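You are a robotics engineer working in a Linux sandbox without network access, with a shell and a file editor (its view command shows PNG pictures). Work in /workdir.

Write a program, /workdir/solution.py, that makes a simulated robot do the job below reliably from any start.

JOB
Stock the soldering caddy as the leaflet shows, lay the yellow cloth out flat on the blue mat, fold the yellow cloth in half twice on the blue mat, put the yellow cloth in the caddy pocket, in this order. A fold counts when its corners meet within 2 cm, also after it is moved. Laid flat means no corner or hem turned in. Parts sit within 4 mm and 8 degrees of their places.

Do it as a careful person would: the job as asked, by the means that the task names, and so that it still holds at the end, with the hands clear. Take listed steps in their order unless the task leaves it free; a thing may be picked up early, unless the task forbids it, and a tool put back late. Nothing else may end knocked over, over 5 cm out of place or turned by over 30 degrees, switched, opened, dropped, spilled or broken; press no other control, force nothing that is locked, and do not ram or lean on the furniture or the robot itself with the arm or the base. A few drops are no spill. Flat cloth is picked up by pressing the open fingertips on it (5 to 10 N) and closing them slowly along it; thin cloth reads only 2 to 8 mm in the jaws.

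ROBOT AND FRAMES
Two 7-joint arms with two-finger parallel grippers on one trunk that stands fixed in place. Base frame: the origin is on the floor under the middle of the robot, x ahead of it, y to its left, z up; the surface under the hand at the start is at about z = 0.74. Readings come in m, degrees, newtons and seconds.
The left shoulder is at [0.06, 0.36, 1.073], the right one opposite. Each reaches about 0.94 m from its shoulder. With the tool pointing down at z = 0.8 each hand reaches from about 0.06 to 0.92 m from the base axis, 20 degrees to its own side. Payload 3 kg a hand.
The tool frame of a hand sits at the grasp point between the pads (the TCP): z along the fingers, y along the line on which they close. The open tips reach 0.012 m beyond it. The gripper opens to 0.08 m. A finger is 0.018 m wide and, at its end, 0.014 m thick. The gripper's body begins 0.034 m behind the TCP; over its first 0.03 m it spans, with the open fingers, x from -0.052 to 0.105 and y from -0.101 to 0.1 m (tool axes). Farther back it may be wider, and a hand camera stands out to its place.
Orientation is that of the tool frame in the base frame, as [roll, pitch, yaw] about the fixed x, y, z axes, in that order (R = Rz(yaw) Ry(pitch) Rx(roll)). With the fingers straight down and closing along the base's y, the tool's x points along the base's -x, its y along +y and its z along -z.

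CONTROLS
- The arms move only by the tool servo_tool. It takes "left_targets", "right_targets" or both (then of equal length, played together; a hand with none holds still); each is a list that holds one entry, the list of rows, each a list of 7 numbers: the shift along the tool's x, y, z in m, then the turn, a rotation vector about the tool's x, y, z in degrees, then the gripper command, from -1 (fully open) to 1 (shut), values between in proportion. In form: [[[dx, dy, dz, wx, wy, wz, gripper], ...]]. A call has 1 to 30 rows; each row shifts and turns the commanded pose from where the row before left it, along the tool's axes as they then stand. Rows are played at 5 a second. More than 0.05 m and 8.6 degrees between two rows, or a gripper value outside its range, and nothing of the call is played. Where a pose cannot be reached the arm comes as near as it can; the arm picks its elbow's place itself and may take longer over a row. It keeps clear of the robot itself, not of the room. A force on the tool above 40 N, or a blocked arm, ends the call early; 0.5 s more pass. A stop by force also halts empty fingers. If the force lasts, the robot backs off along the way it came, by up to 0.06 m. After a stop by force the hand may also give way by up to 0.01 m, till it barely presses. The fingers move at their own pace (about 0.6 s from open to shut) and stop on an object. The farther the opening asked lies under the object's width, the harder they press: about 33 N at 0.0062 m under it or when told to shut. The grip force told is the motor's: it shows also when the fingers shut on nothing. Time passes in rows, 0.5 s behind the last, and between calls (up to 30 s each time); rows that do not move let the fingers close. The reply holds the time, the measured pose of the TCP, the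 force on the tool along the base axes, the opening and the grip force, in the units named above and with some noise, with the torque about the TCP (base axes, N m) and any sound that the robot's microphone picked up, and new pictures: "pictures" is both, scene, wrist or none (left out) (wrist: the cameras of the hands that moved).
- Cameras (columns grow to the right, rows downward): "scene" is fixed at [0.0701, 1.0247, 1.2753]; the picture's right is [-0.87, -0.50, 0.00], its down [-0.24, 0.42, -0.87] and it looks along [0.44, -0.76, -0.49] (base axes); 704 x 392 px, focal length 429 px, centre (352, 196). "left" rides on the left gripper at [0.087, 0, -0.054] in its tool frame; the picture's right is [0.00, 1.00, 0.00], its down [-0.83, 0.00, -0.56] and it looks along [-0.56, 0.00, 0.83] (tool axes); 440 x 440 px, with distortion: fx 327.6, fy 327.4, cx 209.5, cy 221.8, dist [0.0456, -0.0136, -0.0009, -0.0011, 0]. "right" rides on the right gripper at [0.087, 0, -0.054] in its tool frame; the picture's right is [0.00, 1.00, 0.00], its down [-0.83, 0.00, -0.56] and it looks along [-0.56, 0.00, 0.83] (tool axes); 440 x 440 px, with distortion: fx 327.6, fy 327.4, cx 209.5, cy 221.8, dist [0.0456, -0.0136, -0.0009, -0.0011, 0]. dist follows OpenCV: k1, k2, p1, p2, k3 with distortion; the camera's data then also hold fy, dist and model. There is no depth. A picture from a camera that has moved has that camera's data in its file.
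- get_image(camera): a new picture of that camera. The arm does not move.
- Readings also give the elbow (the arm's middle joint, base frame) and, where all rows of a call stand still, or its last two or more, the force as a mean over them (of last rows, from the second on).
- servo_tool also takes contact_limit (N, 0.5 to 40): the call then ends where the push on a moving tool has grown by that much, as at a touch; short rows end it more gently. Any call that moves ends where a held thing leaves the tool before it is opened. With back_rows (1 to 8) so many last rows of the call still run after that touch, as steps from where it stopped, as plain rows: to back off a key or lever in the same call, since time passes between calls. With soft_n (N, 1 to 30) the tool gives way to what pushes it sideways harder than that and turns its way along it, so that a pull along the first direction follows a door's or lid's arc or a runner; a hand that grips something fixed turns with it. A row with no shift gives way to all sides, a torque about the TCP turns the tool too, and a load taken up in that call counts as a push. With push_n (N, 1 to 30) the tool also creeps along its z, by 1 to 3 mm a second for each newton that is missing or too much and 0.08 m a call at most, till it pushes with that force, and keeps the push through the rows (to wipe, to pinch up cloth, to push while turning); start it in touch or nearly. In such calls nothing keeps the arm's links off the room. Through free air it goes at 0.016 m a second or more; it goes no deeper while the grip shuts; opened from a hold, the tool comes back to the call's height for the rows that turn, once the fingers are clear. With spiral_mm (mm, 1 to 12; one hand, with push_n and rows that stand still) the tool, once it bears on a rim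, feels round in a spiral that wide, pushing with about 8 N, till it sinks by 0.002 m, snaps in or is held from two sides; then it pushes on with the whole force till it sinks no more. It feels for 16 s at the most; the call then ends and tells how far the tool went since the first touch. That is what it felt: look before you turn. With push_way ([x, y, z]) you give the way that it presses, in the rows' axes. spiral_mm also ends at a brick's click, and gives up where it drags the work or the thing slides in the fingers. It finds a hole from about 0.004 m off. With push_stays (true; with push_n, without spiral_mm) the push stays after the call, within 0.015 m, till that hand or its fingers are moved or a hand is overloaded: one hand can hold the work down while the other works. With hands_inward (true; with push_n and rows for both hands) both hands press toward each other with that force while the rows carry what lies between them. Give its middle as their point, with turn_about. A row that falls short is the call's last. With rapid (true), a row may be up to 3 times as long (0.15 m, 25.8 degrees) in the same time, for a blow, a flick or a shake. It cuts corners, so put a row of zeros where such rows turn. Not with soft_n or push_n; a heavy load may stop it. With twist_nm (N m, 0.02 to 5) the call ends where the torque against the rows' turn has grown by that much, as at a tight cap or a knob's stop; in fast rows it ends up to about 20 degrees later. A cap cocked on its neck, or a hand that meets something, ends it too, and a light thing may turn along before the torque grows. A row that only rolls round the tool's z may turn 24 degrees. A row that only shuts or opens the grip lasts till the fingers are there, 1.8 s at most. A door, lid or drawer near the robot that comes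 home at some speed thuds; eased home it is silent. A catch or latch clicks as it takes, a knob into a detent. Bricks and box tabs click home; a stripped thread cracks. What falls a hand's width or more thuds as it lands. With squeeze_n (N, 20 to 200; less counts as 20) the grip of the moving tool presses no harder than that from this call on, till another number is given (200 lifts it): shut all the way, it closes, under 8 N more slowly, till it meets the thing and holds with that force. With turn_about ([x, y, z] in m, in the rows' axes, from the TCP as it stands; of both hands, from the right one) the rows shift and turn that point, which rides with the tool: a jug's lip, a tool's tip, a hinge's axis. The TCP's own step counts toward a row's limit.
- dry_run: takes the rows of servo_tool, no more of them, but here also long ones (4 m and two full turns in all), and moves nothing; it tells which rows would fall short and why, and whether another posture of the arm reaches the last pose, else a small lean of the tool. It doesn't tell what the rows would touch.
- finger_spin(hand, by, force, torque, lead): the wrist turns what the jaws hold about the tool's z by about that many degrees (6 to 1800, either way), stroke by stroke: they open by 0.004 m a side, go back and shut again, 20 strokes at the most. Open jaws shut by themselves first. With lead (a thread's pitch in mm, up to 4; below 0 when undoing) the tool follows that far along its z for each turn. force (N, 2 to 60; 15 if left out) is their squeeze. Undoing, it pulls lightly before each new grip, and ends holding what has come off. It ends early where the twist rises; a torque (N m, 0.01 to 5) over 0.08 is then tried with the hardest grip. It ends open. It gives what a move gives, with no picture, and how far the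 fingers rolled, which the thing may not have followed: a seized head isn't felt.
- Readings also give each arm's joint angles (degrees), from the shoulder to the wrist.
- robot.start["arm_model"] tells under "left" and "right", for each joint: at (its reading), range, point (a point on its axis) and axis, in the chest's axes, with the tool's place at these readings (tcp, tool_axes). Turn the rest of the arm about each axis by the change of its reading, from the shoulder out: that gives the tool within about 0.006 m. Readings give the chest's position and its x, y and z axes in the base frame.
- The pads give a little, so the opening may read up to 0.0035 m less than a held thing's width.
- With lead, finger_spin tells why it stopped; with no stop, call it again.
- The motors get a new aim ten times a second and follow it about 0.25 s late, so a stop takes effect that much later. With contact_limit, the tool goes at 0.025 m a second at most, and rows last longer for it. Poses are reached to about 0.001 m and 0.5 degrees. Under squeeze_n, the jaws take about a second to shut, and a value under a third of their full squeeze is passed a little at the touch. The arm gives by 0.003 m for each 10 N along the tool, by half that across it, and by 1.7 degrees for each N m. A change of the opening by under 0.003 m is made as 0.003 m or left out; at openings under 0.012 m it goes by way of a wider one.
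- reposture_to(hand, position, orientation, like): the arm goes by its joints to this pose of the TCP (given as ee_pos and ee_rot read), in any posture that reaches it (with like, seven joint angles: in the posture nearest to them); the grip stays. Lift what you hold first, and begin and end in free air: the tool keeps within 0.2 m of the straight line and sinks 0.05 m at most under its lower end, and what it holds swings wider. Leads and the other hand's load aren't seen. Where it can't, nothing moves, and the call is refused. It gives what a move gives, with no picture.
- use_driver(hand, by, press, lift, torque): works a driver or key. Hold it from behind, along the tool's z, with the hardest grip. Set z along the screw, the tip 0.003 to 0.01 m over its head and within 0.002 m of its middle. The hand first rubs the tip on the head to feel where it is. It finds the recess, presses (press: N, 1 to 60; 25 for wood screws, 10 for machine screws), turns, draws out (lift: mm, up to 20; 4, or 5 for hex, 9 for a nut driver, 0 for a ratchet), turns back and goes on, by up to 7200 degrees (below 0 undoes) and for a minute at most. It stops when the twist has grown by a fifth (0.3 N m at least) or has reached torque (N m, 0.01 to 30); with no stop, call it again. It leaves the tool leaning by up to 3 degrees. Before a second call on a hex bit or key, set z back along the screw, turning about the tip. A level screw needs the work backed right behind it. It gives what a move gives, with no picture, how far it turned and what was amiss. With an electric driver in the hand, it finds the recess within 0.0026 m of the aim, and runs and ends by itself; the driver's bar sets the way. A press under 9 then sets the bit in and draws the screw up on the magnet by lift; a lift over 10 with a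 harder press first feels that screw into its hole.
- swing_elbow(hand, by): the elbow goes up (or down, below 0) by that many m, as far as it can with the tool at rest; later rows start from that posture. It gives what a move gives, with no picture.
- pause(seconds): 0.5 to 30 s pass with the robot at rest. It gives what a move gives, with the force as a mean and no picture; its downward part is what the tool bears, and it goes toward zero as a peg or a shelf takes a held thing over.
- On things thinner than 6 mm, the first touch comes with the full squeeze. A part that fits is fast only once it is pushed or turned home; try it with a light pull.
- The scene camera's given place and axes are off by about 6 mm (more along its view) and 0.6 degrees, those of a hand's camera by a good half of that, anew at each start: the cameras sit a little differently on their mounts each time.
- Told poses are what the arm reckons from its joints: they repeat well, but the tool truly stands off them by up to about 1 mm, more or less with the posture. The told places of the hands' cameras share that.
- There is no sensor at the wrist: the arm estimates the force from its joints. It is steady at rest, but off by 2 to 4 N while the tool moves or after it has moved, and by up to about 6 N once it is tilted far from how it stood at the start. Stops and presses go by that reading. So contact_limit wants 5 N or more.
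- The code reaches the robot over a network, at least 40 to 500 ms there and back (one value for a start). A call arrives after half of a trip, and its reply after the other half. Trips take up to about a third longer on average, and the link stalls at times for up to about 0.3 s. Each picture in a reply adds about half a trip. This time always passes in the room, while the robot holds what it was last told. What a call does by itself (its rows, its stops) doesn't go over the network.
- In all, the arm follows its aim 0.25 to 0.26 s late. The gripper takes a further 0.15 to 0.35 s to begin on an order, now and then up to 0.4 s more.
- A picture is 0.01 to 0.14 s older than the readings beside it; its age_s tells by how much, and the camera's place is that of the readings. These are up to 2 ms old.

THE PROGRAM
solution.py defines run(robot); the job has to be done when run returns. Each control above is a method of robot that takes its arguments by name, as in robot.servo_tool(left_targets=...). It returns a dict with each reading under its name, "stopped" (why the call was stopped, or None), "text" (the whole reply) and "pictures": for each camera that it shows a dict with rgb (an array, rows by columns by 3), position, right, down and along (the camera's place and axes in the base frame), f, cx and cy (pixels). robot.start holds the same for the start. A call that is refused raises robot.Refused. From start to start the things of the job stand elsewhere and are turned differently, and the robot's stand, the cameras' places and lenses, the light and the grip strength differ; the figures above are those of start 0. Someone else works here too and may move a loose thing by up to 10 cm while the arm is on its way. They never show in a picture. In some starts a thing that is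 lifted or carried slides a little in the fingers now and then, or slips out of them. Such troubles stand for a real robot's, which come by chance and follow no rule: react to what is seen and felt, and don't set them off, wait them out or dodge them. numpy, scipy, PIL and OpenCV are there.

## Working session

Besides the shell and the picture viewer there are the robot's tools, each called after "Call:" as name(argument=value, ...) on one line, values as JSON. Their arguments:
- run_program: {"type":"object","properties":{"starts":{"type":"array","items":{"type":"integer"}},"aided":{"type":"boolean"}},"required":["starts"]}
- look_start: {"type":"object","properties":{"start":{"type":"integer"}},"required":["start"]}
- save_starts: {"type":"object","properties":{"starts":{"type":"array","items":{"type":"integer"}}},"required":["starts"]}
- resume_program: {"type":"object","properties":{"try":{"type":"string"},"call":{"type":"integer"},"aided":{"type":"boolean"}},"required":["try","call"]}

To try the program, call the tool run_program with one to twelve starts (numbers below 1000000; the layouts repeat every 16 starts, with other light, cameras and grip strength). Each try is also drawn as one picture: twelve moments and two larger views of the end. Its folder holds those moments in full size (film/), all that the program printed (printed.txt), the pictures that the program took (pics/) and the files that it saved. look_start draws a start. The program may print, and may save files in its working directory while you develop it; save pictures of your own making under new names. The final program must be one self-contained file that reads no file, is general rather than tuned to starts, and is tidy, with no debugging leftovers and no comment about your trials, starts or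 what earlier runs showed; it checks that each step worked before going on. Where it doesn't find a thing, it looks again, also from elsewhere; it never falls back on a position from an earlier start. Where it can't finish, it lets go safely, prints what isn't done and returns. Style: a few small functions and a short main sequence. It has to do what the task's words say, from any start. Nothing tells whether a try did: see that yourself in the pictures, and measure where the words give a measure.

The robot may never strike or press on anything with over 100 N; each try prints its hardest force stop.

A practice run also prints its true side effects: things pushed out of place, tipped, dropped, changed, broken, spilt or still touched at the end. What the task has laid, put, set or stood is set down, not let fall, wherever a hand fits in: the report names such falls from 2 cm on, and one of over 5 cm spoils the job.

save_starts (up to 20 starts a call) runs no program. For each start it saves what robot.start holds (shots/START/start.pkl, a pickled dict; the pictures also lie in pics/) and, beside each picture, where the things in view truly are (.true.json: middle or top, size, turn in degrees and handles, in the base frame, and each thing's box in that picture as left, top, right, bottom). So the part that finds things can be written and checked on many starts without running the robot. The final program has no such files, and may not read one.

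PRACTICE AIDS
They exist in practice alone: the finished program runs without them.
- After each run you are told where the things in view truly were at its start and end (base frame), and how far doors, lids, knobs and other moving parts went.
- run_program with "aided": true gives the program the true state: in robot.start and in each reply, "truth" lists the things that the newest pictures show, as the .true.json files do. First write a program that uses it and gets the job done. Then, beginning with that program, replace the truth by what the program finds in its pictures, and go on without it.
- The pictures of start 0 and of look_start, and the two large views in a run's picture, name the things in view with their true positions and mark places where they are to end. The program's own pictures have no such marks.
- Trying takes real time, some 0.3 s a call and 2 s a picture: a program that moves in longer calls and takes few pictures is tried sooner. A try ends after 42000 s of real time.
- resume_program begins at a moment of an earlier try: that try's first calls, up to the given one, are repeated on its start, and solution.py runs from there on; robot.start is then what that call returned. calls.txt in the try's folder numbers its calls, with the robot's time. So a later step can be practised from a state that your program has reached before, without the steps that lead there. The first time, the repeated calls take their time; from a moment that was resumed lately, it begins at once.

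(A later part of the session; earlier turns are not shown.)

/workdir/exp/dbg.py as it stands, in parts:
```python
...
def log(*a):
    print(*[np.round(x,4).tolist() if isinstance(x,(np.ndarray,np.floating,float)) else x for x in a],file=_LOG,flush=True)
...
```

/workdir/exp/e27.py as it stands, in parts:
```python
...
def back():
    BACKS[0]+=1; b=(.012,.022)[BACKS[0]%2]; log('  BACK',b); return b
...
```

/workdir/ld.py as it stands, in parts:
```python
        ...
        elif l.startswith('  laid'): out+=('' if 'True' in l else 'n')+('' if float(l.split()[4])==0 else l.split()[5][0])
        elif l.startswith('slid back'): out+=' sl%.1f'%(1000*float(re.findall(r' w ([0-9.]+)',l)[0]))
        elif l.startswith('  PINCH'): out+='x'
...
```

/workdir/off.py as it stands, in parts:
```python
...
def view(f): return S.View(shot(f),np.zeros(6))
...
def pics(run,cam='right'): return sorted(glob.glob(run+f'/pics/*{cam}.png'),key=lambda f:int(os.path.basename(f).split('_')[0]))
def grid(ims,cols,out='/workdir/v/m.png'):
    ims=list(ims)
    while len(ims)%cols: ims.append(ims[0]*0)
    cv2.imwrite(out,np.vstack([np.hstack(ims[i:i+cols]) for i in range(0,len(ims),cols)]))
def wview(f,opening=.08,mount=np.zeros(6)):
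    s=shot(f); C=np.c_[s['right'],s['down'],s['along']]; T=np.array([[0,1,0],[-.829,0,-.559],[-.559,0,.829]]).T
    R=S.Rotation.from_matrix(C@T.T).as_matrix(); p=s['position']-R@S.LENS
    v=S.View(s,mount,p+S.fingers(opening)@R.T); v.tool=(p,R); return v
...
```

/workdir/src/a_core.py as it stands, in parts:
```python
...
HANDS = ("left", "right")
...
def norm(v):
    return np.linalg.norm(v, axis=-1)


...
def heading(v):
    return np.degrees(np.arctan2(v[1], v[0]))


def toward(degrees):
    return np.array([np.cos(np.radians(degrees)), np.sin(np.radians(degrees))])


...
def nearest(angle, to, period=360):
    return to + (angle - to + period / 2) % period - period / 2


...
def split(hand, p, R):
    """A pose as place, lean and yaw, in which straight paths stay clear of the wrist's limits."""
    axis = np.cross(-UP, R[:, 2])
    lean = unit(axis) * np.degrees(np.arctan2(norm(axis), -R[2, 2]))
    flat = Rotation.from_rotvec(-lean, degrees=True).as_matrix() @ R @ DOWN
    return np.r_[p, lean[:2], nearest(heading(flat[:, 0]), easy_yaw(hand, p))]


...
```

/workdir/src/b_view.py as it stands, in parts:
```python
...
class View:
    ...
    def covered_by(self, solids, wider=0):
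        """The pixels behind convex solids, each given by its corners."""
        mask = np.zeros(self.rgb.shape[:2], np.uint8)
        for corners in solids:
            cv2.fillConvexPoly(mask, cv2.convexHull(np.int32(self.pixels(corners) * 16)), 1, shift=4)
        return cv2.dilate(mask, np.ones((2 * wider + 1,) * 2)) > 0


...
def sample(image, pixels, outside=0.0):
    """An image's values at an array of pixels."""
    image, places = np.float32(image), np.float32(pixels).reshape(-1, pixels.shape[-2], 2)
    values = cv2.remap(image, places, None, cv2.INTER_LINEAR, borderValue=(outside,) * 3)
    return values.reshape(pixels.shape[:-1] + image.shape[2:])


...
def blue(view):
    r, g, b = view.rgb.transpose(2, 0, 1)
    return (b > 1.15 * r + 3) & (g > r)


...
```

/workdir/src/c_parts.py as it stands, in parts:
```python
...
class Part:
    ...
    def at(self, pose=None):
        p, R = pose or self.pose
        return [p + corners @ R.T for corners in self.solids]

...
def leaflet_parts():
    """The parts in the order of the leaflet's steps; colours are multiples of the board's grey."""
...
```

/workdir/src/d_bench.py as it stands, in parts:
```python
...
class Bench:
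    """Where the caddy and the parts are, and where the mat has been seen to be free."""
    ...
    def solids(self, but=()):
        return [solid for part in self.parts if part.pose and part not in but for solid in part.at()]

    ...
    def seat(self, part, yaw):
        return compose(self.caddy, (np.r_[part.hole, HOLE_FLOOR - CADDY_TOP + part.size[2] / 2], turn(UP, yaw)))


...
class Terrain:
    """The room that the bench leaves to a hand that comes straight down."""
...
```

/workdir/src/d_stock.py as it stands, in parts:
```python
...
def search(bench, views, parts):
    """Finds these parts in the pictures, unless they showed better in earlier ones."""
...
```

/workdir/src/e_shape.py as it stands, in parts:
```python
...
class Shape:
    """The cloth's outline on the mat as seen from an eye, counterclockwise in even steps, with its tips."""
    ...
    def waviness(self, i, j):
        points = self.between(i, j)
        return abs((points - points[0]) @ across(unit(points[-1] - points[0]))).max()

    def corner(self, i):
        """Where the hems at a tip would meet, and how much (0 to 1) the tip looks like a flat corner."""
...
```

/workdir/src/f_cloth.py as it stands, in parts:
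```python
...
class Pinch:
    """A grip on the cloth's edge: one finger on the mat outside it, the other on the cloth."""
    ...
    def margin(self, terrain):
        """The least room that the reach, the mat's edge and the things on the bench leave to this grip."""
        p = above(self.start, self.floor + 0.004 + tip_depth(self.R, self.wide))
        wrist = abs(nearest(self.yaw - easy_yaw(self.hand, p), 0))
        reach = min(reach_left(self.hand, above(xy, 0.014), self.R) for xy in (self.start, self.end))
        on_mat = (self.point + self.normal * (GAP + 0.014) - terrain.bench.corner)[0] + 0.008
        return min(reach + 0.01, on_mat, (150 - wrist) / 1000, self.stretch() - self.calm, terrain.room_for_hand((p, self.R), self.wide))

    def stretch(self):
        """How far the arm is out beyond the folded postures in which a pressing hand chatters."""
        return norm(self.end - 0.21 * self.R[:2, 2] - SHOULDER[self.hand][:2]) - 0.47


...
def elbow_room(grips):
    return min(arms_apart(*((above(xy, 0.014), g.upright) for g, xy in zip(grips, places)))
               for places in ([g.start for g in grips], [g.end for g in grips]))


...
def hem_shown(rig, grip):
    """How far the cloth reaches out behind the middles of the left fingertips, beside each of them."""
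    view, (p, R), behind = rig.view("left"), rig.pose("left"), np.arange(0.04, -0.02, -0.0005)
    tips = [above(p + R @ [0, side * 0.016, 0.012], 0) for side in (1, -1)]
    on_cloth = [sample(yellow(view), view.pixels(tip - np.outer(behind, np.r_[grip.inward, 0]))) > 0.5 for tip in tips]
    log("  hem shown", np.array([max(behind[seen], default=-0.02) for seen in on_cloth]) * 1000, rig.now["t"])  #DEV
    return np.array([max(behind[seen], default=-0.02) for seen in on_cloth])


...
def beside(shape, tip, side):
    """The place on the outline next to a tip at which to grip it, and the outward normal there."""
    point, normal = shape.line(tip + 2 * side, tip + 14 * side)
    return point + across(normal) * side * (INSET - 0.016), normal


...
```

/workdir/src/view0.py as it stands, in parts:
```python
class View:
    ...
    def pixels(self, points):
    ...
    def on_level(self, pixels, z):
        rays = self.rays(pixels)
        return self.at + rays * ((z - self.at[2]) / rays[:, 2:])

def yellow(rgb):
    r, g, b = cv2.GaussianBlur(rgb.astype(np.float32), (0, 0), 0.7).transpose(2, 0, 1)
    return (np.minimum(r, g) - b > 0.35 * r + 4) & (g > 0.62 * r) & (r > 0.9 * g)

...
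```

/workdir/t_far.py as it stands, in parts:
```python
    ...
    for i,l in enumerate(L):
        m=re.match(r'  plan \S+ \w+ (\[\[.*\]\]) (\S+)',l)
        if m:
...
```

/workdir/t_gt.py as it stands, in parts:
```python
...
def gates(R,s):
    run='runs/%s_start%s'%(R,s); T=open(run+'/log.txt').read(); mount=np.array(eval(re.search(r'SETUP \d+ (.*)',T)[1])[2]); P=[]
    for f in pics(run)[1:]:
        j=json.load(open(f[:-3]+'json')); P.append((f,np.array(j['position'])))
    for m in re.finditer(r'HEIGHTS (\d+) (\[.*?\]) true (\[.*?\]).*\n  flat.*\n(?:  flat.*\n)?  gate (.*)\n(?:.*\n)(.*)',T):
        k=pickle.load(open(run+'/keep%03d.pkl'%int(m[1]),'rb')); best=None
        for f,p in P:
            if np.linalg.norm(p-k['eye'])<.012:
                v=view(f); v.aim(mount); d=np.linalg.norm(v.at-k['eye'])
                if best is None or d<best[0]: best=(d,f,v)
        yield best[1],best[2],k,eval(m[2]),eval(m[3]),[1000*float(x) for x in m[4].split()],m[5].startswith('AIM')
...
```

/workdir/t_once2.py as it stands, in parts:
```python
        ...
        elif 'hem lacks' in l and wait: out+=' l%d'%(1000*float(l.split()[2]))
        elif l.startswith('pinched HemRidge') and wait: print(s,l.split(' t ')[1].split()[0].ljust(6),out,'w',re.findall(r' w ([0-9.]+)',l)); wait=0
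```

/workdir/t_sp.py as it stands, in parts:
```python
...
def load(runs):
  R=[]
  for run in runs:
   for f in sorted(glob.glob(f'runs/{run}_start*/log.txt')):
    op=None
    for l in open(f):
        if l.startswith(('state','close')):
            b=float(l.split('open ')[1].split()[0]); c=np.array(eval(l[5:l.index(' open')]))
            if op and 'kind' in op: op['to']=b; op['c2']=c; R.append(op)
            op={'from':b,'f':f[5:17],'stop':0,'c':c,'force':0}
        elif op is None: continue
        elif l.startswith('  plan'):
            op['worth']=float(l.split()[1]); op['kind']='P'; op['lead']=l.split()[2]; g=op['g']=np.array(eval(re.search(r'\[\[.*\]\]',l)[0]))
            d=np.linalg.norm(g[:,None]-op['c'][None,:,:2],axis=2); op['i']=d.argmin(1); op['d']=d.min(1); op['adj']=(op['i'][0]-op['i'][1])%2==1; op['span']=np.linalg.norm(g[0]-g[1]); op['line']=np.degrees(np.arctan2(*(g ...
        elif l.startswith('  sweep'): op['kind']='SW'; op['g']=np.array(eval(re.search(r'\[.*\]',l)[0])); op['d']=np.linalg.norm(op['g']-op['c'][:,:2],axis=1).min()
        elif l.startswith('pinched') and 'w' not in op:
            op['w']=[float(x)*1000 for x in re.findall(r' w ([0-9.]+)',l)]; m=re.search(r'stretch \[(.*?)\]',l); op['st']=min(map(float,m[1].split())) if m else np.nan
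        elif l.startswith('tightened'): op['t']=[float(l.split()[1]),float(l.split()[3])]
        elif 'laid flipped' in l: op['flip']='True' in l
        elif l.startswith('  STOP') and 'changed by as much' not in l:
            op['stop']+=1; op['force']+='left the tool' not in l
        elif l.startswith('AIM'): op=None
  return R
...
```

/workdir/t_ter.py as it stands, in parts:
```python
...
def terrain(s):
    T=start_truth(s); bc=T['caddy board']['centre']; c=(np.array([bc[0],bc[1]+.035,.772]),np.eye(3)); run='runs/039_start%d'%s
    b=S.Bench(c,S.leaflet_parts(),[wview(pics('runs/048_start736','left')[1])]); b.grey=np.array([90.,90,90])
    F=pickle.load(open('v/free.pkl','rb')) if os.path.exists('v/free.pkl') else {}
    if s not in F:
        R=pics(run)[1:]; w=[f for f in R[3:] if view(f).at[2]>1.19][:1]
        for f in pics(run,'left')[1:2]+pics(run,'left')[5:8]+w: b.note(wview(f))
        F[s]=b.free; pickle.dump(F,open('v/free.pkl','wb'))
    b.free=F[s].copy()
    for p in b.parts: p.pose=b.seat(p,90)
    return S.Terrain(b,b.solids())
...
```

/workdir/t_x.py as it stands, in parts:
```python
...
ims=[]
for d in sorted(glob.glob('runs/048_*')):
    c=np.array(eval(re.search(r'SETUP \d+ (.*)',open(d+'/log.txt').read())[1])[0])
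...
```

```bash
cd /workdir; cat > t_states.py <<'EOF'
# dataset of wide looks (shape, true corners) and terrains per try -> v/states.pkl
from off import *
import re,pickle
S.log=lambda *a:None
D={}
for run in sorted(glob.glob('runs/048_*')+glob.glob('runs/049_*')+glob.glob('runs/050_*')):
    s=int(run.split('start')[1]); T=open(run+'/log.txt').read(); st=T.split('\nstate')[1:]
    cad,ml,mr=eval(re.search(r'SETUP \d+ (.*)',T)[1]); c=(np.array(cad),np.eye(3)); b0=c[0][:2]-[.185,.285]
    fs=[f for f in pics(run)[1:] if (v:=view(f)).R[2,2]<-.85 and abs(v.at[2]-1.21)<.008 and abs(v.at[1]-b0[1]+.2)<.02 and abs(v.at[0]-b0[0]-.075)<.02] if 0 else None
    fs=[]
    for f in pics(run)[1:]:
        j=json.load(open(f[:-3]+'json')); p=np.array(j['position'])
        if j['along'][2]<-.85 and abs(p[2]-1.21)<.008 and abs(p[1]-b0[1]+.2)<.02 and abs(p[0]-b0[0]-.075)<.02: fs.append(f)
    if len(fs)!=len(st): print(run,len(fs),len(st))
    num=lambda f:int(os.path.basename(f).split('_')[0])
    b=S.Bench(c,S.leaflet_parts(),[wview(pics('runs/048_start736','left')[1])]); b.grey=np.array([90.,90,90])
    for f in pics(run,'left')[1:8]+pics(run)[1:4]+fs[:3]:
        if json.load(open(f[:-3]+'json'))['position'][2]>1.0: v=wview(f); b.free|=S.sample((S.blue(v)|S.yellow(v))&~v.covered_by(v.fingers,3),v.pixels(b.grid))>.5
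    rows=[]
    for l,f in list(zip(st,fs))[1:]:
        v=wview(f,mount=np.array(mr)); o,_=cv2.findContours(S.yellow(v).astype(np.uint8),cv2.RETR_EXTERNAL,cv2.CHAIN_APPROX_NONE)
        if not o or max(map(cv2.contourArea,o))<1500: continue
        g=re.search(r'  plan \S+ \w+ (\[\[.*\]\])',l)
        rows.append(dict(f=f,pts=v.on_level(max(o,key=cv2.contourArea)[:,0],.742)[:,:2],eye=v.at,c=np.array(eval(l[:l.index(' open')])),open=float(l.split('open ')[1].split()[0]),plan=np.array(eval(g[1])) if g else None,mount=mr))
    D[run]=dict(caddy=c,free=b.free,rows=rows)
pickle.dump(D,open('v/states.pkl','wb')); print(sum(len(d['rows']) for d in D.values()))
EOF
time python3 t_states.py
```

```text
771
real	0m21.412s
user	0m15.067s
sys	0m2.287s
```

```bash
cd /workdir; grep -n "STOP" runs/050_start774/log.txt runs/050_start767/log.txt | grep -v "changed by\|left the tool" | cut -c1-200; cat runs/050_start774/printed.txt | tail -5; grep -n "force\|stop" runs/050_start774/calls.txt | cut -c1-200 | head -20; grep "pinched Pinch 1" runs/050_start770/log.txt | cut -c1-220 | head -8
```

```text
runs/050_start774/log.txt:73:  STOP 341.0 stopped in row 11 (right hand): the force on the tool passed its limit at 43 N (the readin
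runs/050_start774/log.txt:74:  STOP 344.6 stopped in row 11 (right hand): the force on the tool passed its limit at 90 N (the readin
runs/050_start774/log.txt:100:  STOP 489.3 stopped in row 12 (right hand): the force on the tool passed its limit at 81 N (the readin
runs/050_start774/log.txt:101:  STOP 491.1 stopped in row 6 (right hand): the force on the tool passed its limit at 49 N (the reading
runs/050_start774/log.txt:102:  STOP 493.2 stopped in row 7 (right hand): the force on the tool passed its limit at 60 N (the reading
runs/050_start774/log.txt:111:  STOP 538.2 stopped in row 3 (right hand): the force on the tool passed its limit at 54 N (the reading
runs/050_start774/log.txt:174:  STOP 924.0 stopped in row 16 (right hand): the force on the tool passed its limit at 49 N (the readin
runs/050_start774/log.txt:244:  STOP 1299.2 stopped in row 14 (right hand): the force on the tool passed its limit at 64 N (the readin
runs/050_start774/log.txt:252:  STOP 1349.7 stopped in row 13 (right hand): the force on the tool passed its limit at 42 N (the readin
runs/050_start767/log.txt:269:  STOP 1426.4 stopped in row 8 (right hand): the force on the tool passed its limit at 42 N (the reading
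runs/050_start767/log.txt:270:  STOP 1435.6 stopped in row 15 (right hand): the force on the tool passed its limit at 70 N (the readin
UNFINISHED time
pinched Pinch 1 stretch [0.19] t 95.2 real 141 | r [0.6331, -0.0455, 0.7543] F [-2.6, 1.3, 4.6] w 0.0036
pinched Pinch 1 stretch [0.27 0.04] t 126.6 real 216 | l [0.6403, -0.1053, 0.7549] F [0.1, -1.4, -0.3] w 0.0109 | r [0.5886, -0.2702, 0.7567] F [-0.1, 0.1, 1.9] w 0.0024
pinched Pinch 1 stretch [0.17 0.18] t 175.8 real 298 | l [0.6072, -0.0168, 0.7546] F [0.7, -1.2, 5.4] w 0.0033 | r [0.6766, -0.153, 0.7548] F [-0.7, -1.7, 7.4] w 0.0027
pinched Pinch 1 stretch [0.22 0.22] t 224.8 real 383 | l [0.6326, -0.0486, 0.7549] F [-0.3, 0.0, 4.8] w 0.0029 | r [0.707, -0.2341, 0.7552] F [1.1, 1.1, 5.3] w 0.0045
pinched Pinch 1 stretch [0.18] t 277.1 real 487 | r [0.6263, -0.0458, 0.7537] F [1.8, 0.7, 5.0] w 0.0021
pinched Pinch 1 stretch [0.2  0.11] t 314.3 real 553 | l [0.6192, -0.0047, 0.7538] F [-0.6, -1.7, 7.4] w 0.0025 | r [0.614, -0.2116, 0.7536] F [-1.8, -0.2, 7.3] w 0.0025
pinched Pinch 1 stretch [0.31 0.09] t 360.4 real 642 | l [0.669, -0.1167, 0.7541] F [-1.8, -0.2, 6.7] w 0.0034 | r [0.6171, -0.3254, 0.7535] F [-3.1, 0.6, 8.4] w 0.0032
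pinched Pinch 1 stretch [0.17 0.2 ] t 408.5 real 728 | l [0.5921, -0.0286, 0.7545] F [-0.5, -2.4, 5.4] w 0.0032 | r [0.6904, -0.1821, 0.7554] F [2.2, 1.8, 5.0] w 0.0115
```

```bash
cd /workdir; cat > t_pl4.py <<'EOF'
# candidate pairs of tips, labelled by truth
from off import *
import pickle,itertools
S.log=lambda *a:None
D=pickle.load(open('v/states.pkl','rb')); X=[]
for run,d in D.items():
    b=S.Bench(d['caddy'],S.leaflet_parts(),[wview(pics('runs/048_start736','left')[1])]); b.free=d['free'].copy()
    for p in b.parts: p.pose=b.seat(p,90)
    ter=S.Terrain(b,b.solids(),10)
    for n,r in enumerate(d['rows']):
        sh=S.Shape(r['pts'],r['eye']); c=r['c'][:,:2]
        if r['open']>.87: continue
        looks={i:sh.corner(i)[1] for i in sh.tips}; tc={i:(S.norm(c-sh[i]).argmin(),S.norm(c-sh[i]).min()) for i in sh.tips}
        r['tips']=[(looks[i],tc[i][1],S.norm(sh[i]-sh.middle)) for i in sh.tips]
        for i,j in itertools.permutations(sh.tips,2):
            k=(j-i)%len(sh.ring); L=S.norm(sh[i]-sh[j])
            if not(60<k<200 and .2<L<.33): continue
            pl=S.beside(sh,i,1),S.beside(sh,i+k,-1); best=None
            for hands in (S.HANDS,S.HANDS[::-1]):
                ap=pl[0][0]-pl[1][0]; g=sorted((S.Pinch(h,*p,ap*s) for h,p,s in zip(hands,pl,(-1,1))),key=lambda g:g.hand); line=S.nearest(S.heading(g[0].end-g[1].end),80)
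                if -5<line<182: best=(line,min(x.margin(ter) for x in g),S.elbow_room(g),min(x.stretch() for x in g),all(x.normal@S.toward(line-90)>0 for x in g),np.array([x.point for x in g]))
            true=max(tc[i][1],tc[j][1])<.025 and (tc[i][0]-tc[j][0])%2==1
            X.append(dict(run=run,n=n,true=true,li=looks[i],lj=looks[j],L=L,wav=sh.waviness(i,i+k),arc=k*.002,area=sh.area/S.SIDE**2,best=best,open=r['open'],chosen=best is not None and r['plan'] is not None and abs(best[5]-r['plan']).max()<.02,swept=r['plan'] is None))
pickle.dump((X,[t for d in D.values() for r in d['rows'] for t in r.get('tips',[])]),open('v/pairs.pkl','wb'))
EOF
time python3 t_pl4.py; cat > t_pl5.py <<'EOF'
import pickle,numpy as np
X,T=pickle.load(open('v/pairs.pkl','rb')); T=np.array(T)
for a,b in((0,.02),(.02,.1),(.1,.3),(.3,.5),(.5,.7),(.7,1.1)):
    m=(T[:,0]>=a)&(T[:,0]<b); print('look',a,b,m.sum(),'true %.2f'%np.mean(T[m,1]<.025))
print(len(X),sum(x['true'] for x in X),len({(x['run'],x['n']) for x in X}))
Y=[x for x in X if x['true']]
F=[x for x in Y if x['best']]
print('true pairs',len(Y),'line ok',len(F))
for a,b in((-5,15),(15,45),(45,135),(135,182)):
  for far in (True,False):
    G=[x for x in F if a<=x['best'][0]<b and x['best'][4]==far]
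    if G: print(' line',a,b,'far',far,'n',len(G),'feasible',sum(x['best'][1]>0 and x['best'][2]>.075 for x in G),'nearly',sum(x['best'][1]>-.008 and x['best'][2]>.06 for x in G),'chosen',sum(x['chosen'] for x in G),'swept',sum(x['swept'] for x in G),'stretch',np.percentile([x['best'][3] for x in G],[10,50,90]).round(2))
A=np.array([[x['li'],x['lj'],x['L'],x['wav'],x['arc']/x['L'],x['area'],x['true']] for x in X])
w=A[:,0]+A[:,1]+(.2+A[:,0]*A[:,1])*np.exp(-((A[:,2]-.29)/.02)**2)-8*A[:,3]; ok=(A[:,2]>.235)&(A[:,2]<.315)
for a,b in((-1,.3),(.3,.6),(.6,1),(1,1.4),(1.4,1.8),(1.8,2.2),(2.2,4)):
    m=ok&(w>=a)&(w<b); print('worth',a,b,m.sum(),'true %.2f'%A[m,6].mean())
for a,b in((.2,.235),(.235,.255),(.255,.27),(.27,.28),(.28,.29),(.29,.3),(.3,.31),(.31,.33)):
    m=(A[:,2]>=a)&(A[:,2]<b); print('L',a,b,m.sum(),'true %.2f'%A[m,6].mean(), 'straight',(m&(A[:,3]<.012)).sum(),'true %.2f'%A[m&(A[:,3]<.012),6].mean())
EOF
python3 t_pl5.py
```

```text
look 0 0.02 884 true 0.43
look 0.02 0.1 422 true 0.47
look 0.1 0.3 459 true 0.46
look 0.3 0.5 292 true 0.57
look 0.5 0.7 231 true 0.63
look 0.7 1.1 415 true 0.73
2064 565 541
true pairs 565 line ok 565
 line -5 15 far True n 33 feasible 0 nearly 0 chosen 0 swept 9 stretch [-0.13 -0.11 -0.04]
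 line -5 15 far False n 33 feasible 8 nearly 12 chosen 0 swept 9 stretch [-0.15 -0.1  -0.04]
 line 15 45 far True n 53 feasible 0 nearly 0 chosen 0 swept 7 stretch [-0.14 -0.08  0.  ]
 line 15 45 far False n 42 feasible 22 nearly 31 chosen 2 swept 11 stretch [-0.14 -0.1  -0.06]
 line 45 135 far True n 192 feasible 78 nearly 117 chosen 32 swept 34 stretch [-0.06  0.06  0.18]
 line 45 135 far False n 90 feasible 42 nearly 64 chosen 1 swept 20 stretch [-0.11 -0.02  0.08]
 line 135 182 far True n 114 feasible 1 nearly 16 chosen 3 swept 17 stretch [0.02 0.11 0.17]
 line 135 182 far False n 8 feasible 0 nearly 0 chosen 0 swept 1 stretch [0.07 0.09 0.17]
worth -1 0.3 650 true 0.16
worth 0.3 0.6 225 true 0.28
worth 0.6 1 224 true 0.46
worth 1 1.4 122 true 0.63
worth 1.4 1.8 80 true 0.71
worth 1.8 2.2 63 true 0.60
worth 2.2 4 44 true 0.75
L 0.2 0.235 593 true 0.15 straight 80 true 0.15
L 0.235 0.255 300 true 0.34 straight 58 true 0.47
L 0.255 0.27 326 true 0.42 straight 94 true 0.65
L 0.27 0.28 243 true 0.46 straight 55 true 0.84
L 0.28 0.29 253 true 0.37 straight 61 true 0.82
L 0.29 0.3 163 true 0.19 straight 42 true 0.48
L 0.3 0.31 90 true 0.00 straight 5 true 0.00
L 0.31 0.33 96 true 0.00 straight 8 true 0.00
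real	0m11.309s
user	0m10.150s
sys	0m1.193s
```

```bash
cd /workdir; grep -n "contact_limit" src/d_stock.py | cut -c1-200; grep -A1 "changed by as much" runs/048_start736/log.txt | cut -c1-230 | head -12; grep "changed by as much" runs/048_start736/calls.txt | head -2 | cut -c1-400;  tail -3 runs/048_start736/calls.txt | cut -c1-300
```

```text
232:            stopped = rig.move({"left": [(*pose, opening)]}, 0.05, contact_limit=7)
  STOP 81.4 stopped in row 3 (left hand): the force on the tool changed by as much as was asked; the commanded pose now lies on the row's line, as far along as th
  down 0.0022 t 81.4 real 86 | l [0.6629, 0.1767, 0.8212] F [0.5, -0.2, 2.4] w 0.041
--
  STOP 160.2 stopped in row 3 (left hand): the force on the tool changed by as much as was asked; the commanded pose now lies on the row's line, as far along as th
  down 0.0024 t 160.2 real 157 | l [0.6114, 0.1764, 0.8074] F [0.0, -1.0, 1.4] w 0.0269
--
  STOP 180.8 stopped in row 3 (left hand): the force on the tool changed by as much as was asked; the commanded pose now lies on the row's line, as far along as th
  down 0.0019 t 180.8 real 179 | l [0.6114, 0.2387, 0.8229] F [0.2, -0.8, 0.8] w 0.0197
--
  STOP 199.4 stopped in row 3 (left hand): the force on the tool changed by as much as was asked; the commanded pose now lies on the row's line, as far along as th
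  down 0.0026 t 199.4 real 198 | l [0.5632, 0.1756, 0.7976] F [0.7, -0.2, 1.0] w 0.047
--
1403 3244.2 s get_image
1404 3246.1 s servo_tool
1405 3246.1 s get_image
```

```bash
cd /workdir; cat t_track2.py; python3 t_track2.py 050 764 765 766 768 770 771 772 | grep -v "hanging\|comb\|draped\|carried\|down\|slid\|ONCE" | cut -c1-150
```

```text
# layers through fold 2 and the pocket, relative to the inner layers. t_track2.py RUN starts
import sys,re,numpy as np
def P(l): return np.c_[np.array(eval(re.search(r' xy (\[\[.*?\]\])',l)[1])),eval(re.search(r' z (\[.*?\])',l)[1])].astype(float)
for s in sys.argv[2:]:
    L=open('runs/%s_start%s/log.txt'%(sys.argv[1],s)).read().split('\n'); flat=None; on=False
    for l in L:
        if l.startswith('close'):
            c=np.array(eval(l[6:l.index(' open')]))
            if float(l.split('open ')[1].split()[0])>.85: flat=(c-[0,0,.74])*1000; on=False
        if l.startswith('ONCE'):
            q=flat-flat.mean(0); o=[int(np.argmax(q[:,:2]@d)) for d in ((-1,.8),(.8,1),(1,-.8),(-.8,-1))]; on=True; print(s,flat[o,2].round().astype(int))
        elif on and l.startswith(('hanging','draped','pull gaps','comb','regrip gaps','TWICE','POCKET','stack gaps','down','carried')):
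            c=P(l)[o]; h=0
            if not l.startswith(('POCKET','down','carried','comb')): h=np.radians(float([k for k in L if k.startswith('  place')][-1].split('] ')[1].split()[0]))
            A=np.array([[np.cos(h),-np.sin(h)],[np.sin(h),np.cos(h)]]); q=np.c_[(c[:,:2]-c[1:3,:2].mean(0))@A,c[:,2]-(c[1:3,2].mean() if l.startswith(('hang','carr','pull')) else 0)].round().astype(int)
            print('   %-8s'%l.split()[0],*[k+str(q[:,i].tolist()).replace(', ',',').ljust(18) for i,k in enumerate('uvz')])
764 [11  1  1  3]
   TWICE    u[4,3,-3,-14]       v[-6,-5,5,1]        z[18,16,1,1]       
   stack    u[5,4,-4,-15]       v[-5,-4,4,1]        z[16,15,1,1]       
   POCKET   u[2,2,-2,-10]       v[-5,-4,4,3]        z[33,31,17,16]     
764 [16  9  1  1]
764 [ 3  7 10  1]
   TWICE    u[-2,3,-3,-39]      v[-3,-2,2,3]        z[10,1,1,1]        
   stack    u[-1,2,-2,-38]      v[-2,-2,2,3]        z[10,1,1,1]        
   POCKET   u[-5,2,-2,-36]      v[4,-4,4,8]         z[24,15,16,16]     
765 [7 1 2 3]
   TWICE    u[-4,11,-11,-51]    v[30,18,-18,-8]     z[3,1,1,8]         
765 [ 1 11  6 12]
   TWICE    u[-9,2,-2,-20]      v[-5,-5,5,-3]       z[10,1,4,1]        
   stack    u[-8,1,-1,-22]      v[-4,-5,5,-1]       z[11,1,5,1]        
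   POCKET   u[-10,0,0,-12]      v[-1,-5,5,-6]       z[24,18,19,15]     
766 [5 3 1 2]
   TWICE    u[-1,2,-2,-17]      v[3,5,-5,1]         z[9,4,1,2]         
   stack    u[-1,2,-2,-19]      v[3,4,-4,2]         z[9,3,1,2]         
   POCKET   u[-8,2,-2,-18]      v[6,0,0,6]          z[24,18,16,17]     
766 [ 7 11  1  9]
   TWICE    u[7,7,-7,-1]        v[-12,2,-2,-15]     z[21,8,1,1]        
   stack    u[8,7,-7,-1]        v[-11,2,-2,-15]     z[20,7,1,1]        
   POCKET   u[2,6,-6,-6]        v[-8,1,-1,1]        z[38,25,16,15]     
766 [ 1 14  1 18]
   TWICE    u[2,18,-18,0]       v[99,14,-14,94]     z[3,9,11,1]        
768 [ 1 20  7  1]
   TWICE    u[-2,2,-2,-11]      v[-8,-2,2,-11]      z[8,3,3,2]         
   stack    u[-2,2,-2,-12]      v[-8,-2,2,-10]      z[7,3,3,2]         
   POCKET   u[-5,1,-1,-14]      v[-6,-4,4,2]        z[24,16,18,15]     
770 [ 2  6 18  1]
   TWICE    u[-2,4,-4,-26]      v[-13,2,-2,-12]     z[23,23,21,13]     
   stack    u[-2,4,-4,-26]      v[-12,2,-2,-11]     z[22,23,20,13]     
   POCKET   u[-5,1,-1,-16]      v[-15,2,-2,-4]      z[26,27,24,15]     
770 [8 1 1 8]
   TWICE    u[3,2,-2,-12]       v[-5,-2,2,-13]      z[13,14,1,1]       
   stack    u[4,3,-3,-14]       v[-5,-2,2,-14]      z[10,11,1,1]       
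   POCKET   u[-2,0,0,-8]        v[-2,-2,2,0]        z[31,30,16,15]     
771 [ 8  1  1 11]
   TWICE    u[2,3,-3,-6]        v[1,3,-3,-4]        z[14,5,2,1]        
   stack    u[0,2,-2,-9]        v[-3,-2,2,2]        z[15,8,2,1]        
   POCKET   u[0,0,0,-2]         v[-16,-4,4,4]       z[28,22,17,15]     
771 [ 6 14  5  8]
   TWICE    u[-4,3,-3,-51]      v[-4,0,0,-16]       z[9,6,1,10]        
   stack    u[-2,2,-2,-49]      v[-2,0,0,-17]       z[6,5,1,12]        
   POCKET   u[-6,0,0,-21]       v[-2,-2,2,0]        z[27,21,17,15]     
771 [10 10  8 14]
   TWICE    u[-2,-1,1,-9]       v[-8,-7,7,12]       z[22,7,11,1]       
   stack    u[-1,-1,1,-9]       v[-7,-7,7,12]       z[22,7,11,1]       
   POCKET   u[-5,0,0,-9]        v[-4,-3,3,-8]       z[31,20,18,15]     
772 [ 5 13  1  4]
   TWICE    u[1,2,-2,-10]       v[-5,1,-1,-7]       z[15,1,2,1]        
   stack    u[2,3,-3,-10]       v[-7,-3,3,5]        z[16,1,3,1]        
   POCKET   u[-2,1,-1,-3]       v[-8,-8,8,5]        z[36,17,17,15]     
772 [6 1 3 9]
   TWICE    u[2,0,0,-12]        v[4,1,-1,3]         z[18,14,2,1]       
   stack    u[1,1,-1,-12]       v[0,-2,2,7]         z[16,13,3,1]       
   POCKET   u[-4,0,0,-22]       v[-5,-5,5,11]       z[28,28,19,15]     
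772 [1 6 1 6]
   TWICE    u[-8,1,-1,-9]       v[-12,-1,1,-4]      z[7,15,4,1]        
   stack    u[-7,2,-2,-12]      v[-13,-2,2,3]       z[7,16,4,1]        
   POCKET   u[-10,0,0,-6]       v[-9,3,-3,-6]       z[21,29,18,15]     
```

```bash
cd /workdir; cat > t_sl.py <<'EOF'
# left-hand pictures of the fold-2 pinch: last hem view before tipping and after each slide-back. t_sl.py RUN starts
from off import *
import re,pickle
rows=[]
for s in sys.argv[2:]:
    run='runs/%s_start%s'%(sys.argv[1],s); T=open(run+'/log.txt').read().split('\n')
    calls={}
    for l in open(run+'/calls.txt'):
        a=l.split()
        if a and a[0].isdigit() and 'get_image' in l: calls.setdefault(float(a[1]),int(a[0]))
    L={int(os.path.basename(f).split('_')[0]):f for f in pics(run,'left')}
    def at(t):
        c=[n for tt,n in calls.items() if n in L and tt>=t-.3]; return cv2.imread(L[min(c)])
    cur=[];hem=[]
    def add(im,txt):
        im=cv2.resize(im[190:400,110:320],(240,240),interpolation=cv2.INTER_CUBIC); im=np.uint8(np.clip(im*(200./np.percentile(im[...,2],90)),0,255)); cv2.putText(im,txt,(2,14),0,.45,(255,255,255),1); return im
    for l in T:
        if 'hem shown' in l: hem.append(l)
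        elif l.startswith('slid back'):
            if not cur:
                for h in hem[-2:]: cur.append(add(at(float(h.split()[-1])),s+' '+h[12:h.index(']')+1]))
            cur.append(add(at(float(l.split(' t ')[1].split()[0])),'w '+re.findall(r' w ([0-9.]+)',l)[0]))
        elif l.startswith('pinched Hem'):
            rows.append(np.hstack((cur+[cur[0]*0]*4)[:4])); cur=[]; hem=[]
grid(rows,2)
EOF
python3 t_sl.py 050 764 765 767 769 770 771 772; grep -h "hem shown\|slid back" runs/050_start76[4579]/log.txt runs/050_start77[012]/log.txt | sed 's/real.*| l//; s/| r.*//' | cut -c1-100 | tr '\n' ';' | sed 's/  hem shown //g; s/slid back/\n   sl/g' | cut -c1-200
```

```text
[0.5, 0.5] 547.8;[9.5, 9.5] 550.0;[13.5, 13.5] 552.3;
   sl 0.000 t 576.8  [0.4401, -0.2469, 0.7548] F [1.1, 1.7, 2.6] w 0.0033 ;[-1.0, -0.5] 1407.7;[10.0, 10.5] 1410.0;[12.5, 12.5] 1412.2;
   sl 0.000 t 1435.4  [0.438, -0.2508, 0.757] F [2.1, -1.3, 2.6] w 0.0026 ;
   sl 0.011 t 1441.6  [0.4473, -0.2567, 0.7594] F [1.2, -1.9, -0.8] w 0.0033 ;[-2.5, -2.5] 421.5;[4.5, 6.5] 424.6;[12.0, 13.5] 427.7;
   sl 0.000 t 453.4  [0.4501, -0.241, 0.7574] F [4.8, -1.8, 3.8] w 0.0063 ;
   sl 0.011 t 459.0  [0.464, -0.2511, 0.7598] F [0.9, 0.5, -0.8] w 0.0072 ;
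   sl 0.017 t 466.3  [0.4625, -0.2495, 0.7595] F [0.5, 0.5, -0.2] w 0.0038 ;[-0.5, -0.5] 1189.4;[10.0, 10.0] 1192.5;[11.5, 11.5] 1195.6;
   sl 0.000 t 1217.9  [0.4541, -0.2333, 0.7579] F [0.3, 0.1, 2.2] w 0.0061 ;
   sl 0.011 t 1226.2  [0.4596, -0.2378, 0.7604] F [0.2, 0.2, 1.4] w 0.0036 ;[-3.5, -3.0] 682.0;[-1.0, -0.5] 687.1;[10.0, 10.0] 689.9;[11.5, 12.0] 692.6;
   sl 0.000 t 717.3  [0.4544, -0.2318, 0.7569] F [-0.3, -1.4, -1.1] w 0.0018 ;
   sl 0.011 t 724.1  [0.4642, -0.2388, 0.7584] F [-0.5, -1.2, 1.5] w 0.0022 ;
   sl 0.017 t 730.9  [0.469, -0.2411, 0.7592] F [-0.2, -1.5, 0.2] w 0.0022 ;[-0.5, -1.0] 759.7;[-1.0, 0.5] 762.4;[-1.0, -0.0] 765.2;[-0.5, 0.5] 767.9;[-2.0, -3.0] 666.1;[6.5, 6.0] 668.6;[12.0, 12.5] 6
   sl 0.000 t 692.9  [0.4655, -0.1603, 0.7595] F [1.4, 1.0, 0.3] w 0.002 ;
   sl 0.011 t 699.3  [0.4739, -0.1648, 0.7588] F [0.1, 0.5, -2.4] w 0.0025 ;
   sl 0.017 t 705.5  [0.4792, -0.1686, 0.76] F [1.5, 0.7, -0.9] w 0.0025 ;[-1.0, -2.5] 730.0;[2.0, 7.0] 732.5;[5.5, 14.0] 734.9;[6.0, 19.0] 737.4;[-1.5, -1.5] 1068.1;[5.0, 8.0] 1070.5;[11.5, 14.5] 107
   sl 0.000 t 1094.2  [0.5614, -0.0784, 0.7573] F [0.4, -2.2, 0.6] w 0.0018 ;
   sl 0.011 t 1105.4  [0.5692, -0.0854, 0.7597] F [1.3, -2.9, 0.7] w 0.0069 ;
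   sl 0.017 t 1111.7  [0.5738, -0.0886, 0.7601] F [3.1, -4.0, 0.3] w 0.0043 ;[-0.0, 0.5] 1669.9;[10.5, 11.0] 1672.4;[12.0, 13.0] 1674.9;
   sl 0.000 t 1697.9  [0.5584, -0.0737, 0.7575] F [2.8, -3.0, 3.7] w 0.0027 ;
   sl 0.011 t 1709.5  [0.5662, -0.0805, 0.7593] F [2.2, -3.6, 0.7] w 0.0066 ;
   sl 0.017 t 1720.3  [0.5708, -0.0842, 0.7596] F [0.8, -3.0, 2.0] w 0.0066 ;[-1.0, -1.0] 369.5;[8.5, 8.5] 371.9;[13.5, 13.5] 374.3;
   sl 0.000 t 398.7  [0.4446, -0.2464, 0.7558] F [3.3, -2.7, -1.5] w 0.0031 ;[0.5, -0.0] 720.5;[10.0, 9.0] 722.9;[14.5, 13.0] 725.2;
   sl 0.000 t 754.6  [0.4458, -0.2458, 0.7563] F [3.8, -3.7, 1.3] w 0.0066 ;
   sl 0.011 t 765.4  [0.4543, -0.2537, 0.759] F [2.2, -3.8, -1.5] w 0.0062 ;
   sl 0.017 t 771.7  [0.4604, -0.2569, 0.7597] F [1.5, -2.5, -1.1] w 0.0035 ;[-0.0, 0.5] 1233.5;[10.5, 10.5] 1235.9;[12.0, 12.0] 1238.3;
   sl 0.000 t 1265.2  [0.4454, -0.2447, 0.7564] F [4.2, -3.7, 2.2] w 0.0035 ;[-2.0, -1.5] 416.3;[8.5, 8.5] 418.6;[11.5, 12.5] 420.9;
   sl 0.000 t 445.0  [0.4464, -0.2199, 0.7561] F [5.5, -4.0, 2.6] w 0.0057 ;
   sl 0.011 t 451.4  [0.4535, -0.2272, 0.7595] F [0.4, -0.6, 1.1] w 0.0035 ;[1.0, 0.5] 964.2;[11.0, 11.0] 966.5;
   sl 0.000 t 984.8  [0.4462, -0.2195, 0.756] F [1.5, -2.1, 0.7] w 0.0032 ;[-0.0, -0.0] 1330.8;[9.5, 10.0] 1333.1;[12.5, 12.5] 1335.4;
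   sl 0.000 t 1353.6  [0.4457, -0.2207, 0.7564] F [3.3, -0.8, 4.4] w 0.0037 ;Traceback (most recent call last):
  File "/workdir/t_sl.py", line 21, in <module>
    for h in hem[-2:]: cur.append(add(at(float(h.split()[-1])),s+' '+h[12:h.index(']')+1]))
                                      ~~^^^^^^^^^^^^^^^^^^^^^^
  File "/workdir/t_sl.py", line 13, in at
    c=[n for tt,n in calls.items() if n in L and tt>=t-.3]; return cv2.imread(L[min(c)])
                                                                                ~~~^^^
ValueError: min() iterable argument is empty
```

View /workdir/v/m.png

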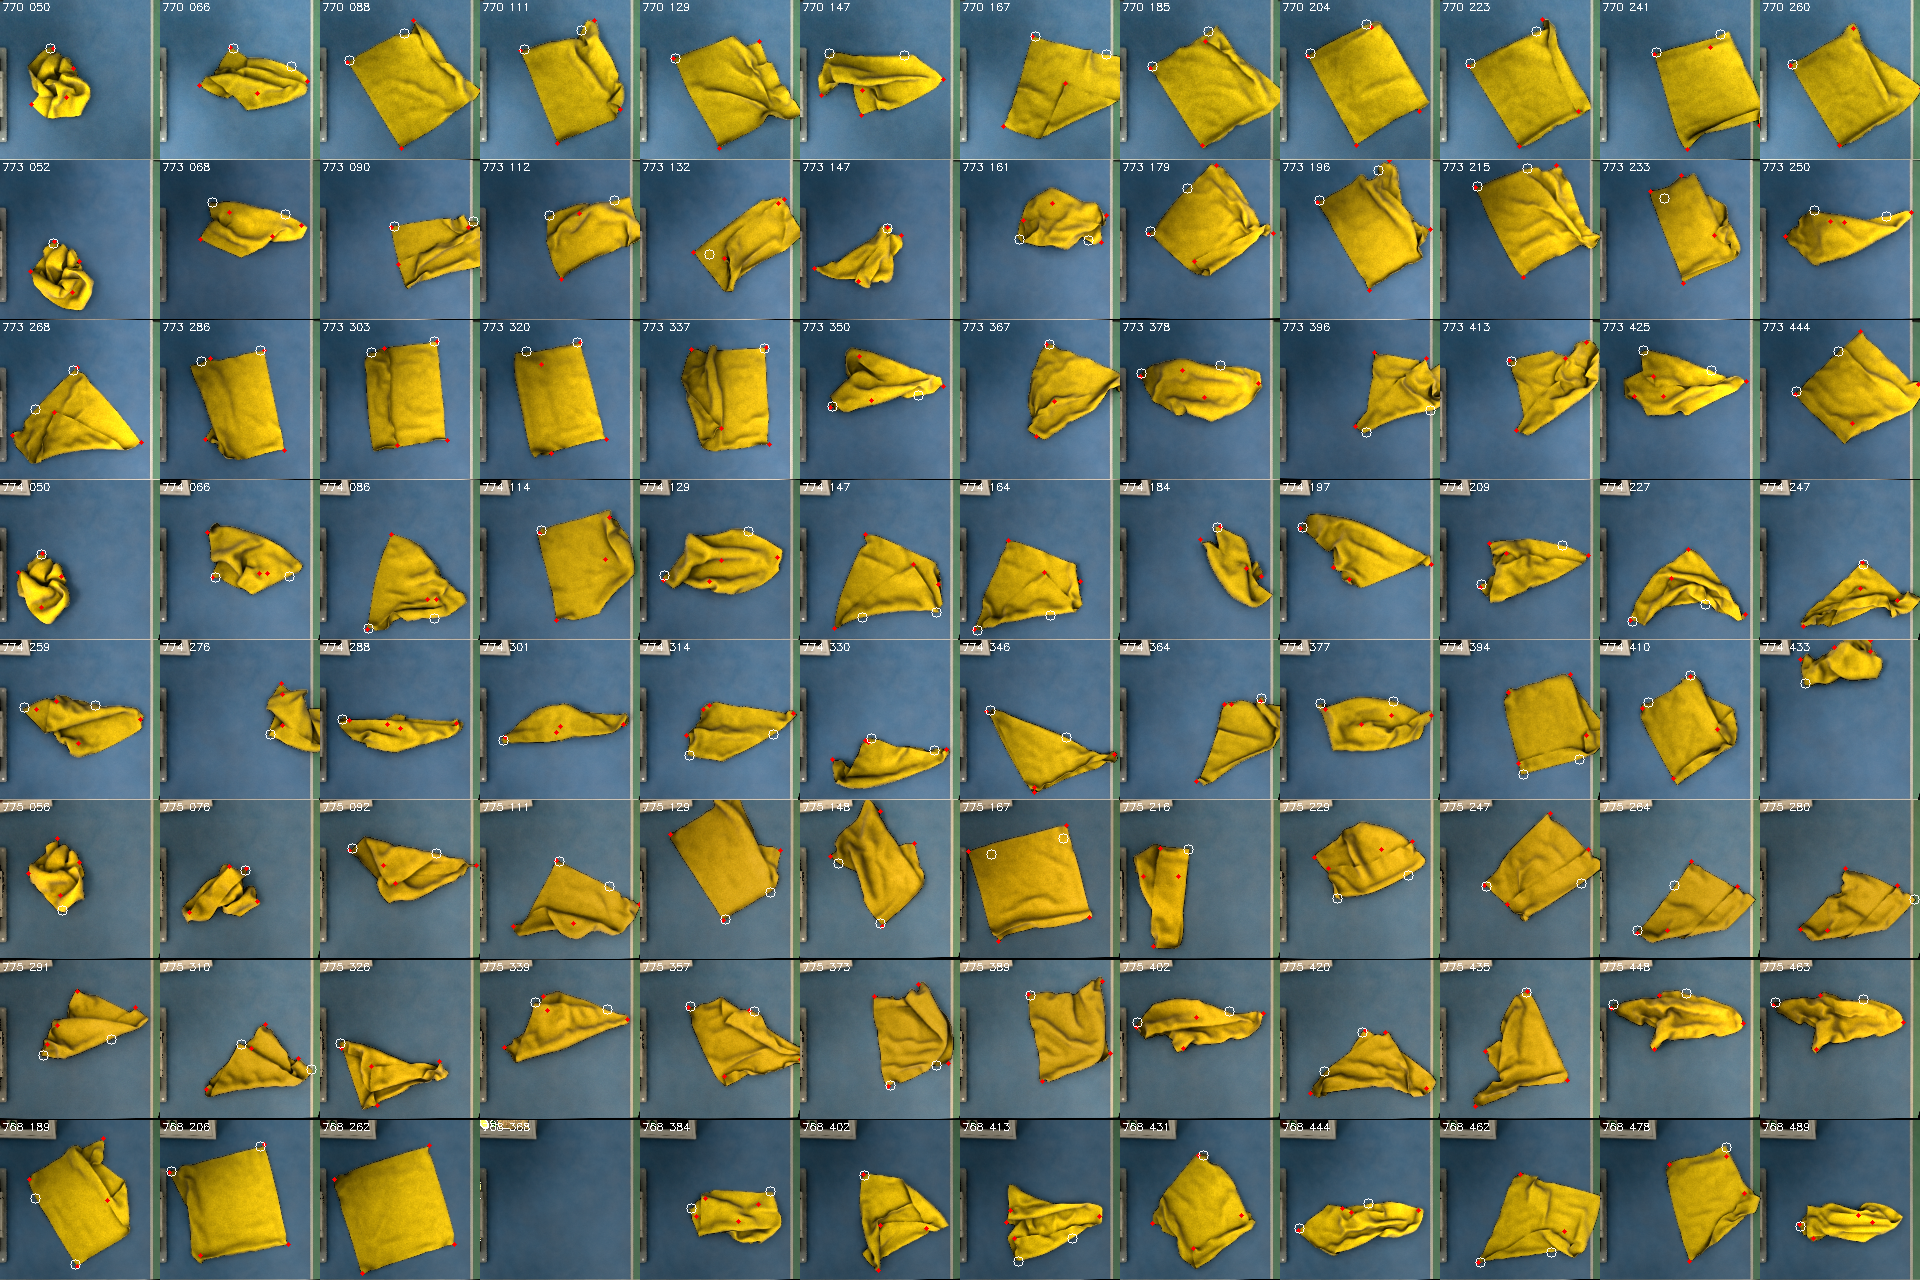

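```bash
cd /workdir; python3 - <<'EOF'
s=open('t_sl.py').read()
a=s.index('    calls={}'); b=s.index('    cur=[];hem')
s=s[:a]+"""    L=[f for f in pics(run,'left') if json.load(open(f[:-3]+'json'))['position'][2]<.862]; E=[l for l in T if 'hem shown' in l or l.startswith('slid back')]; assert len(L)==len(E),(len(L),len(E))
    at=lambda l:cv2.imread(L[E.index(l)])
"""+s[b:]
s=s.replace("at(float(h.split()[-1]))","at(h)").replace("at(float(l.split(' t ')[1].split()[0]))","at(l)")
open('t_sl.py','w').write(s)
EOF
python3 t_sl.py 050 764 765 767 769 770 771 772 && echo ok
```

```text
ok
```

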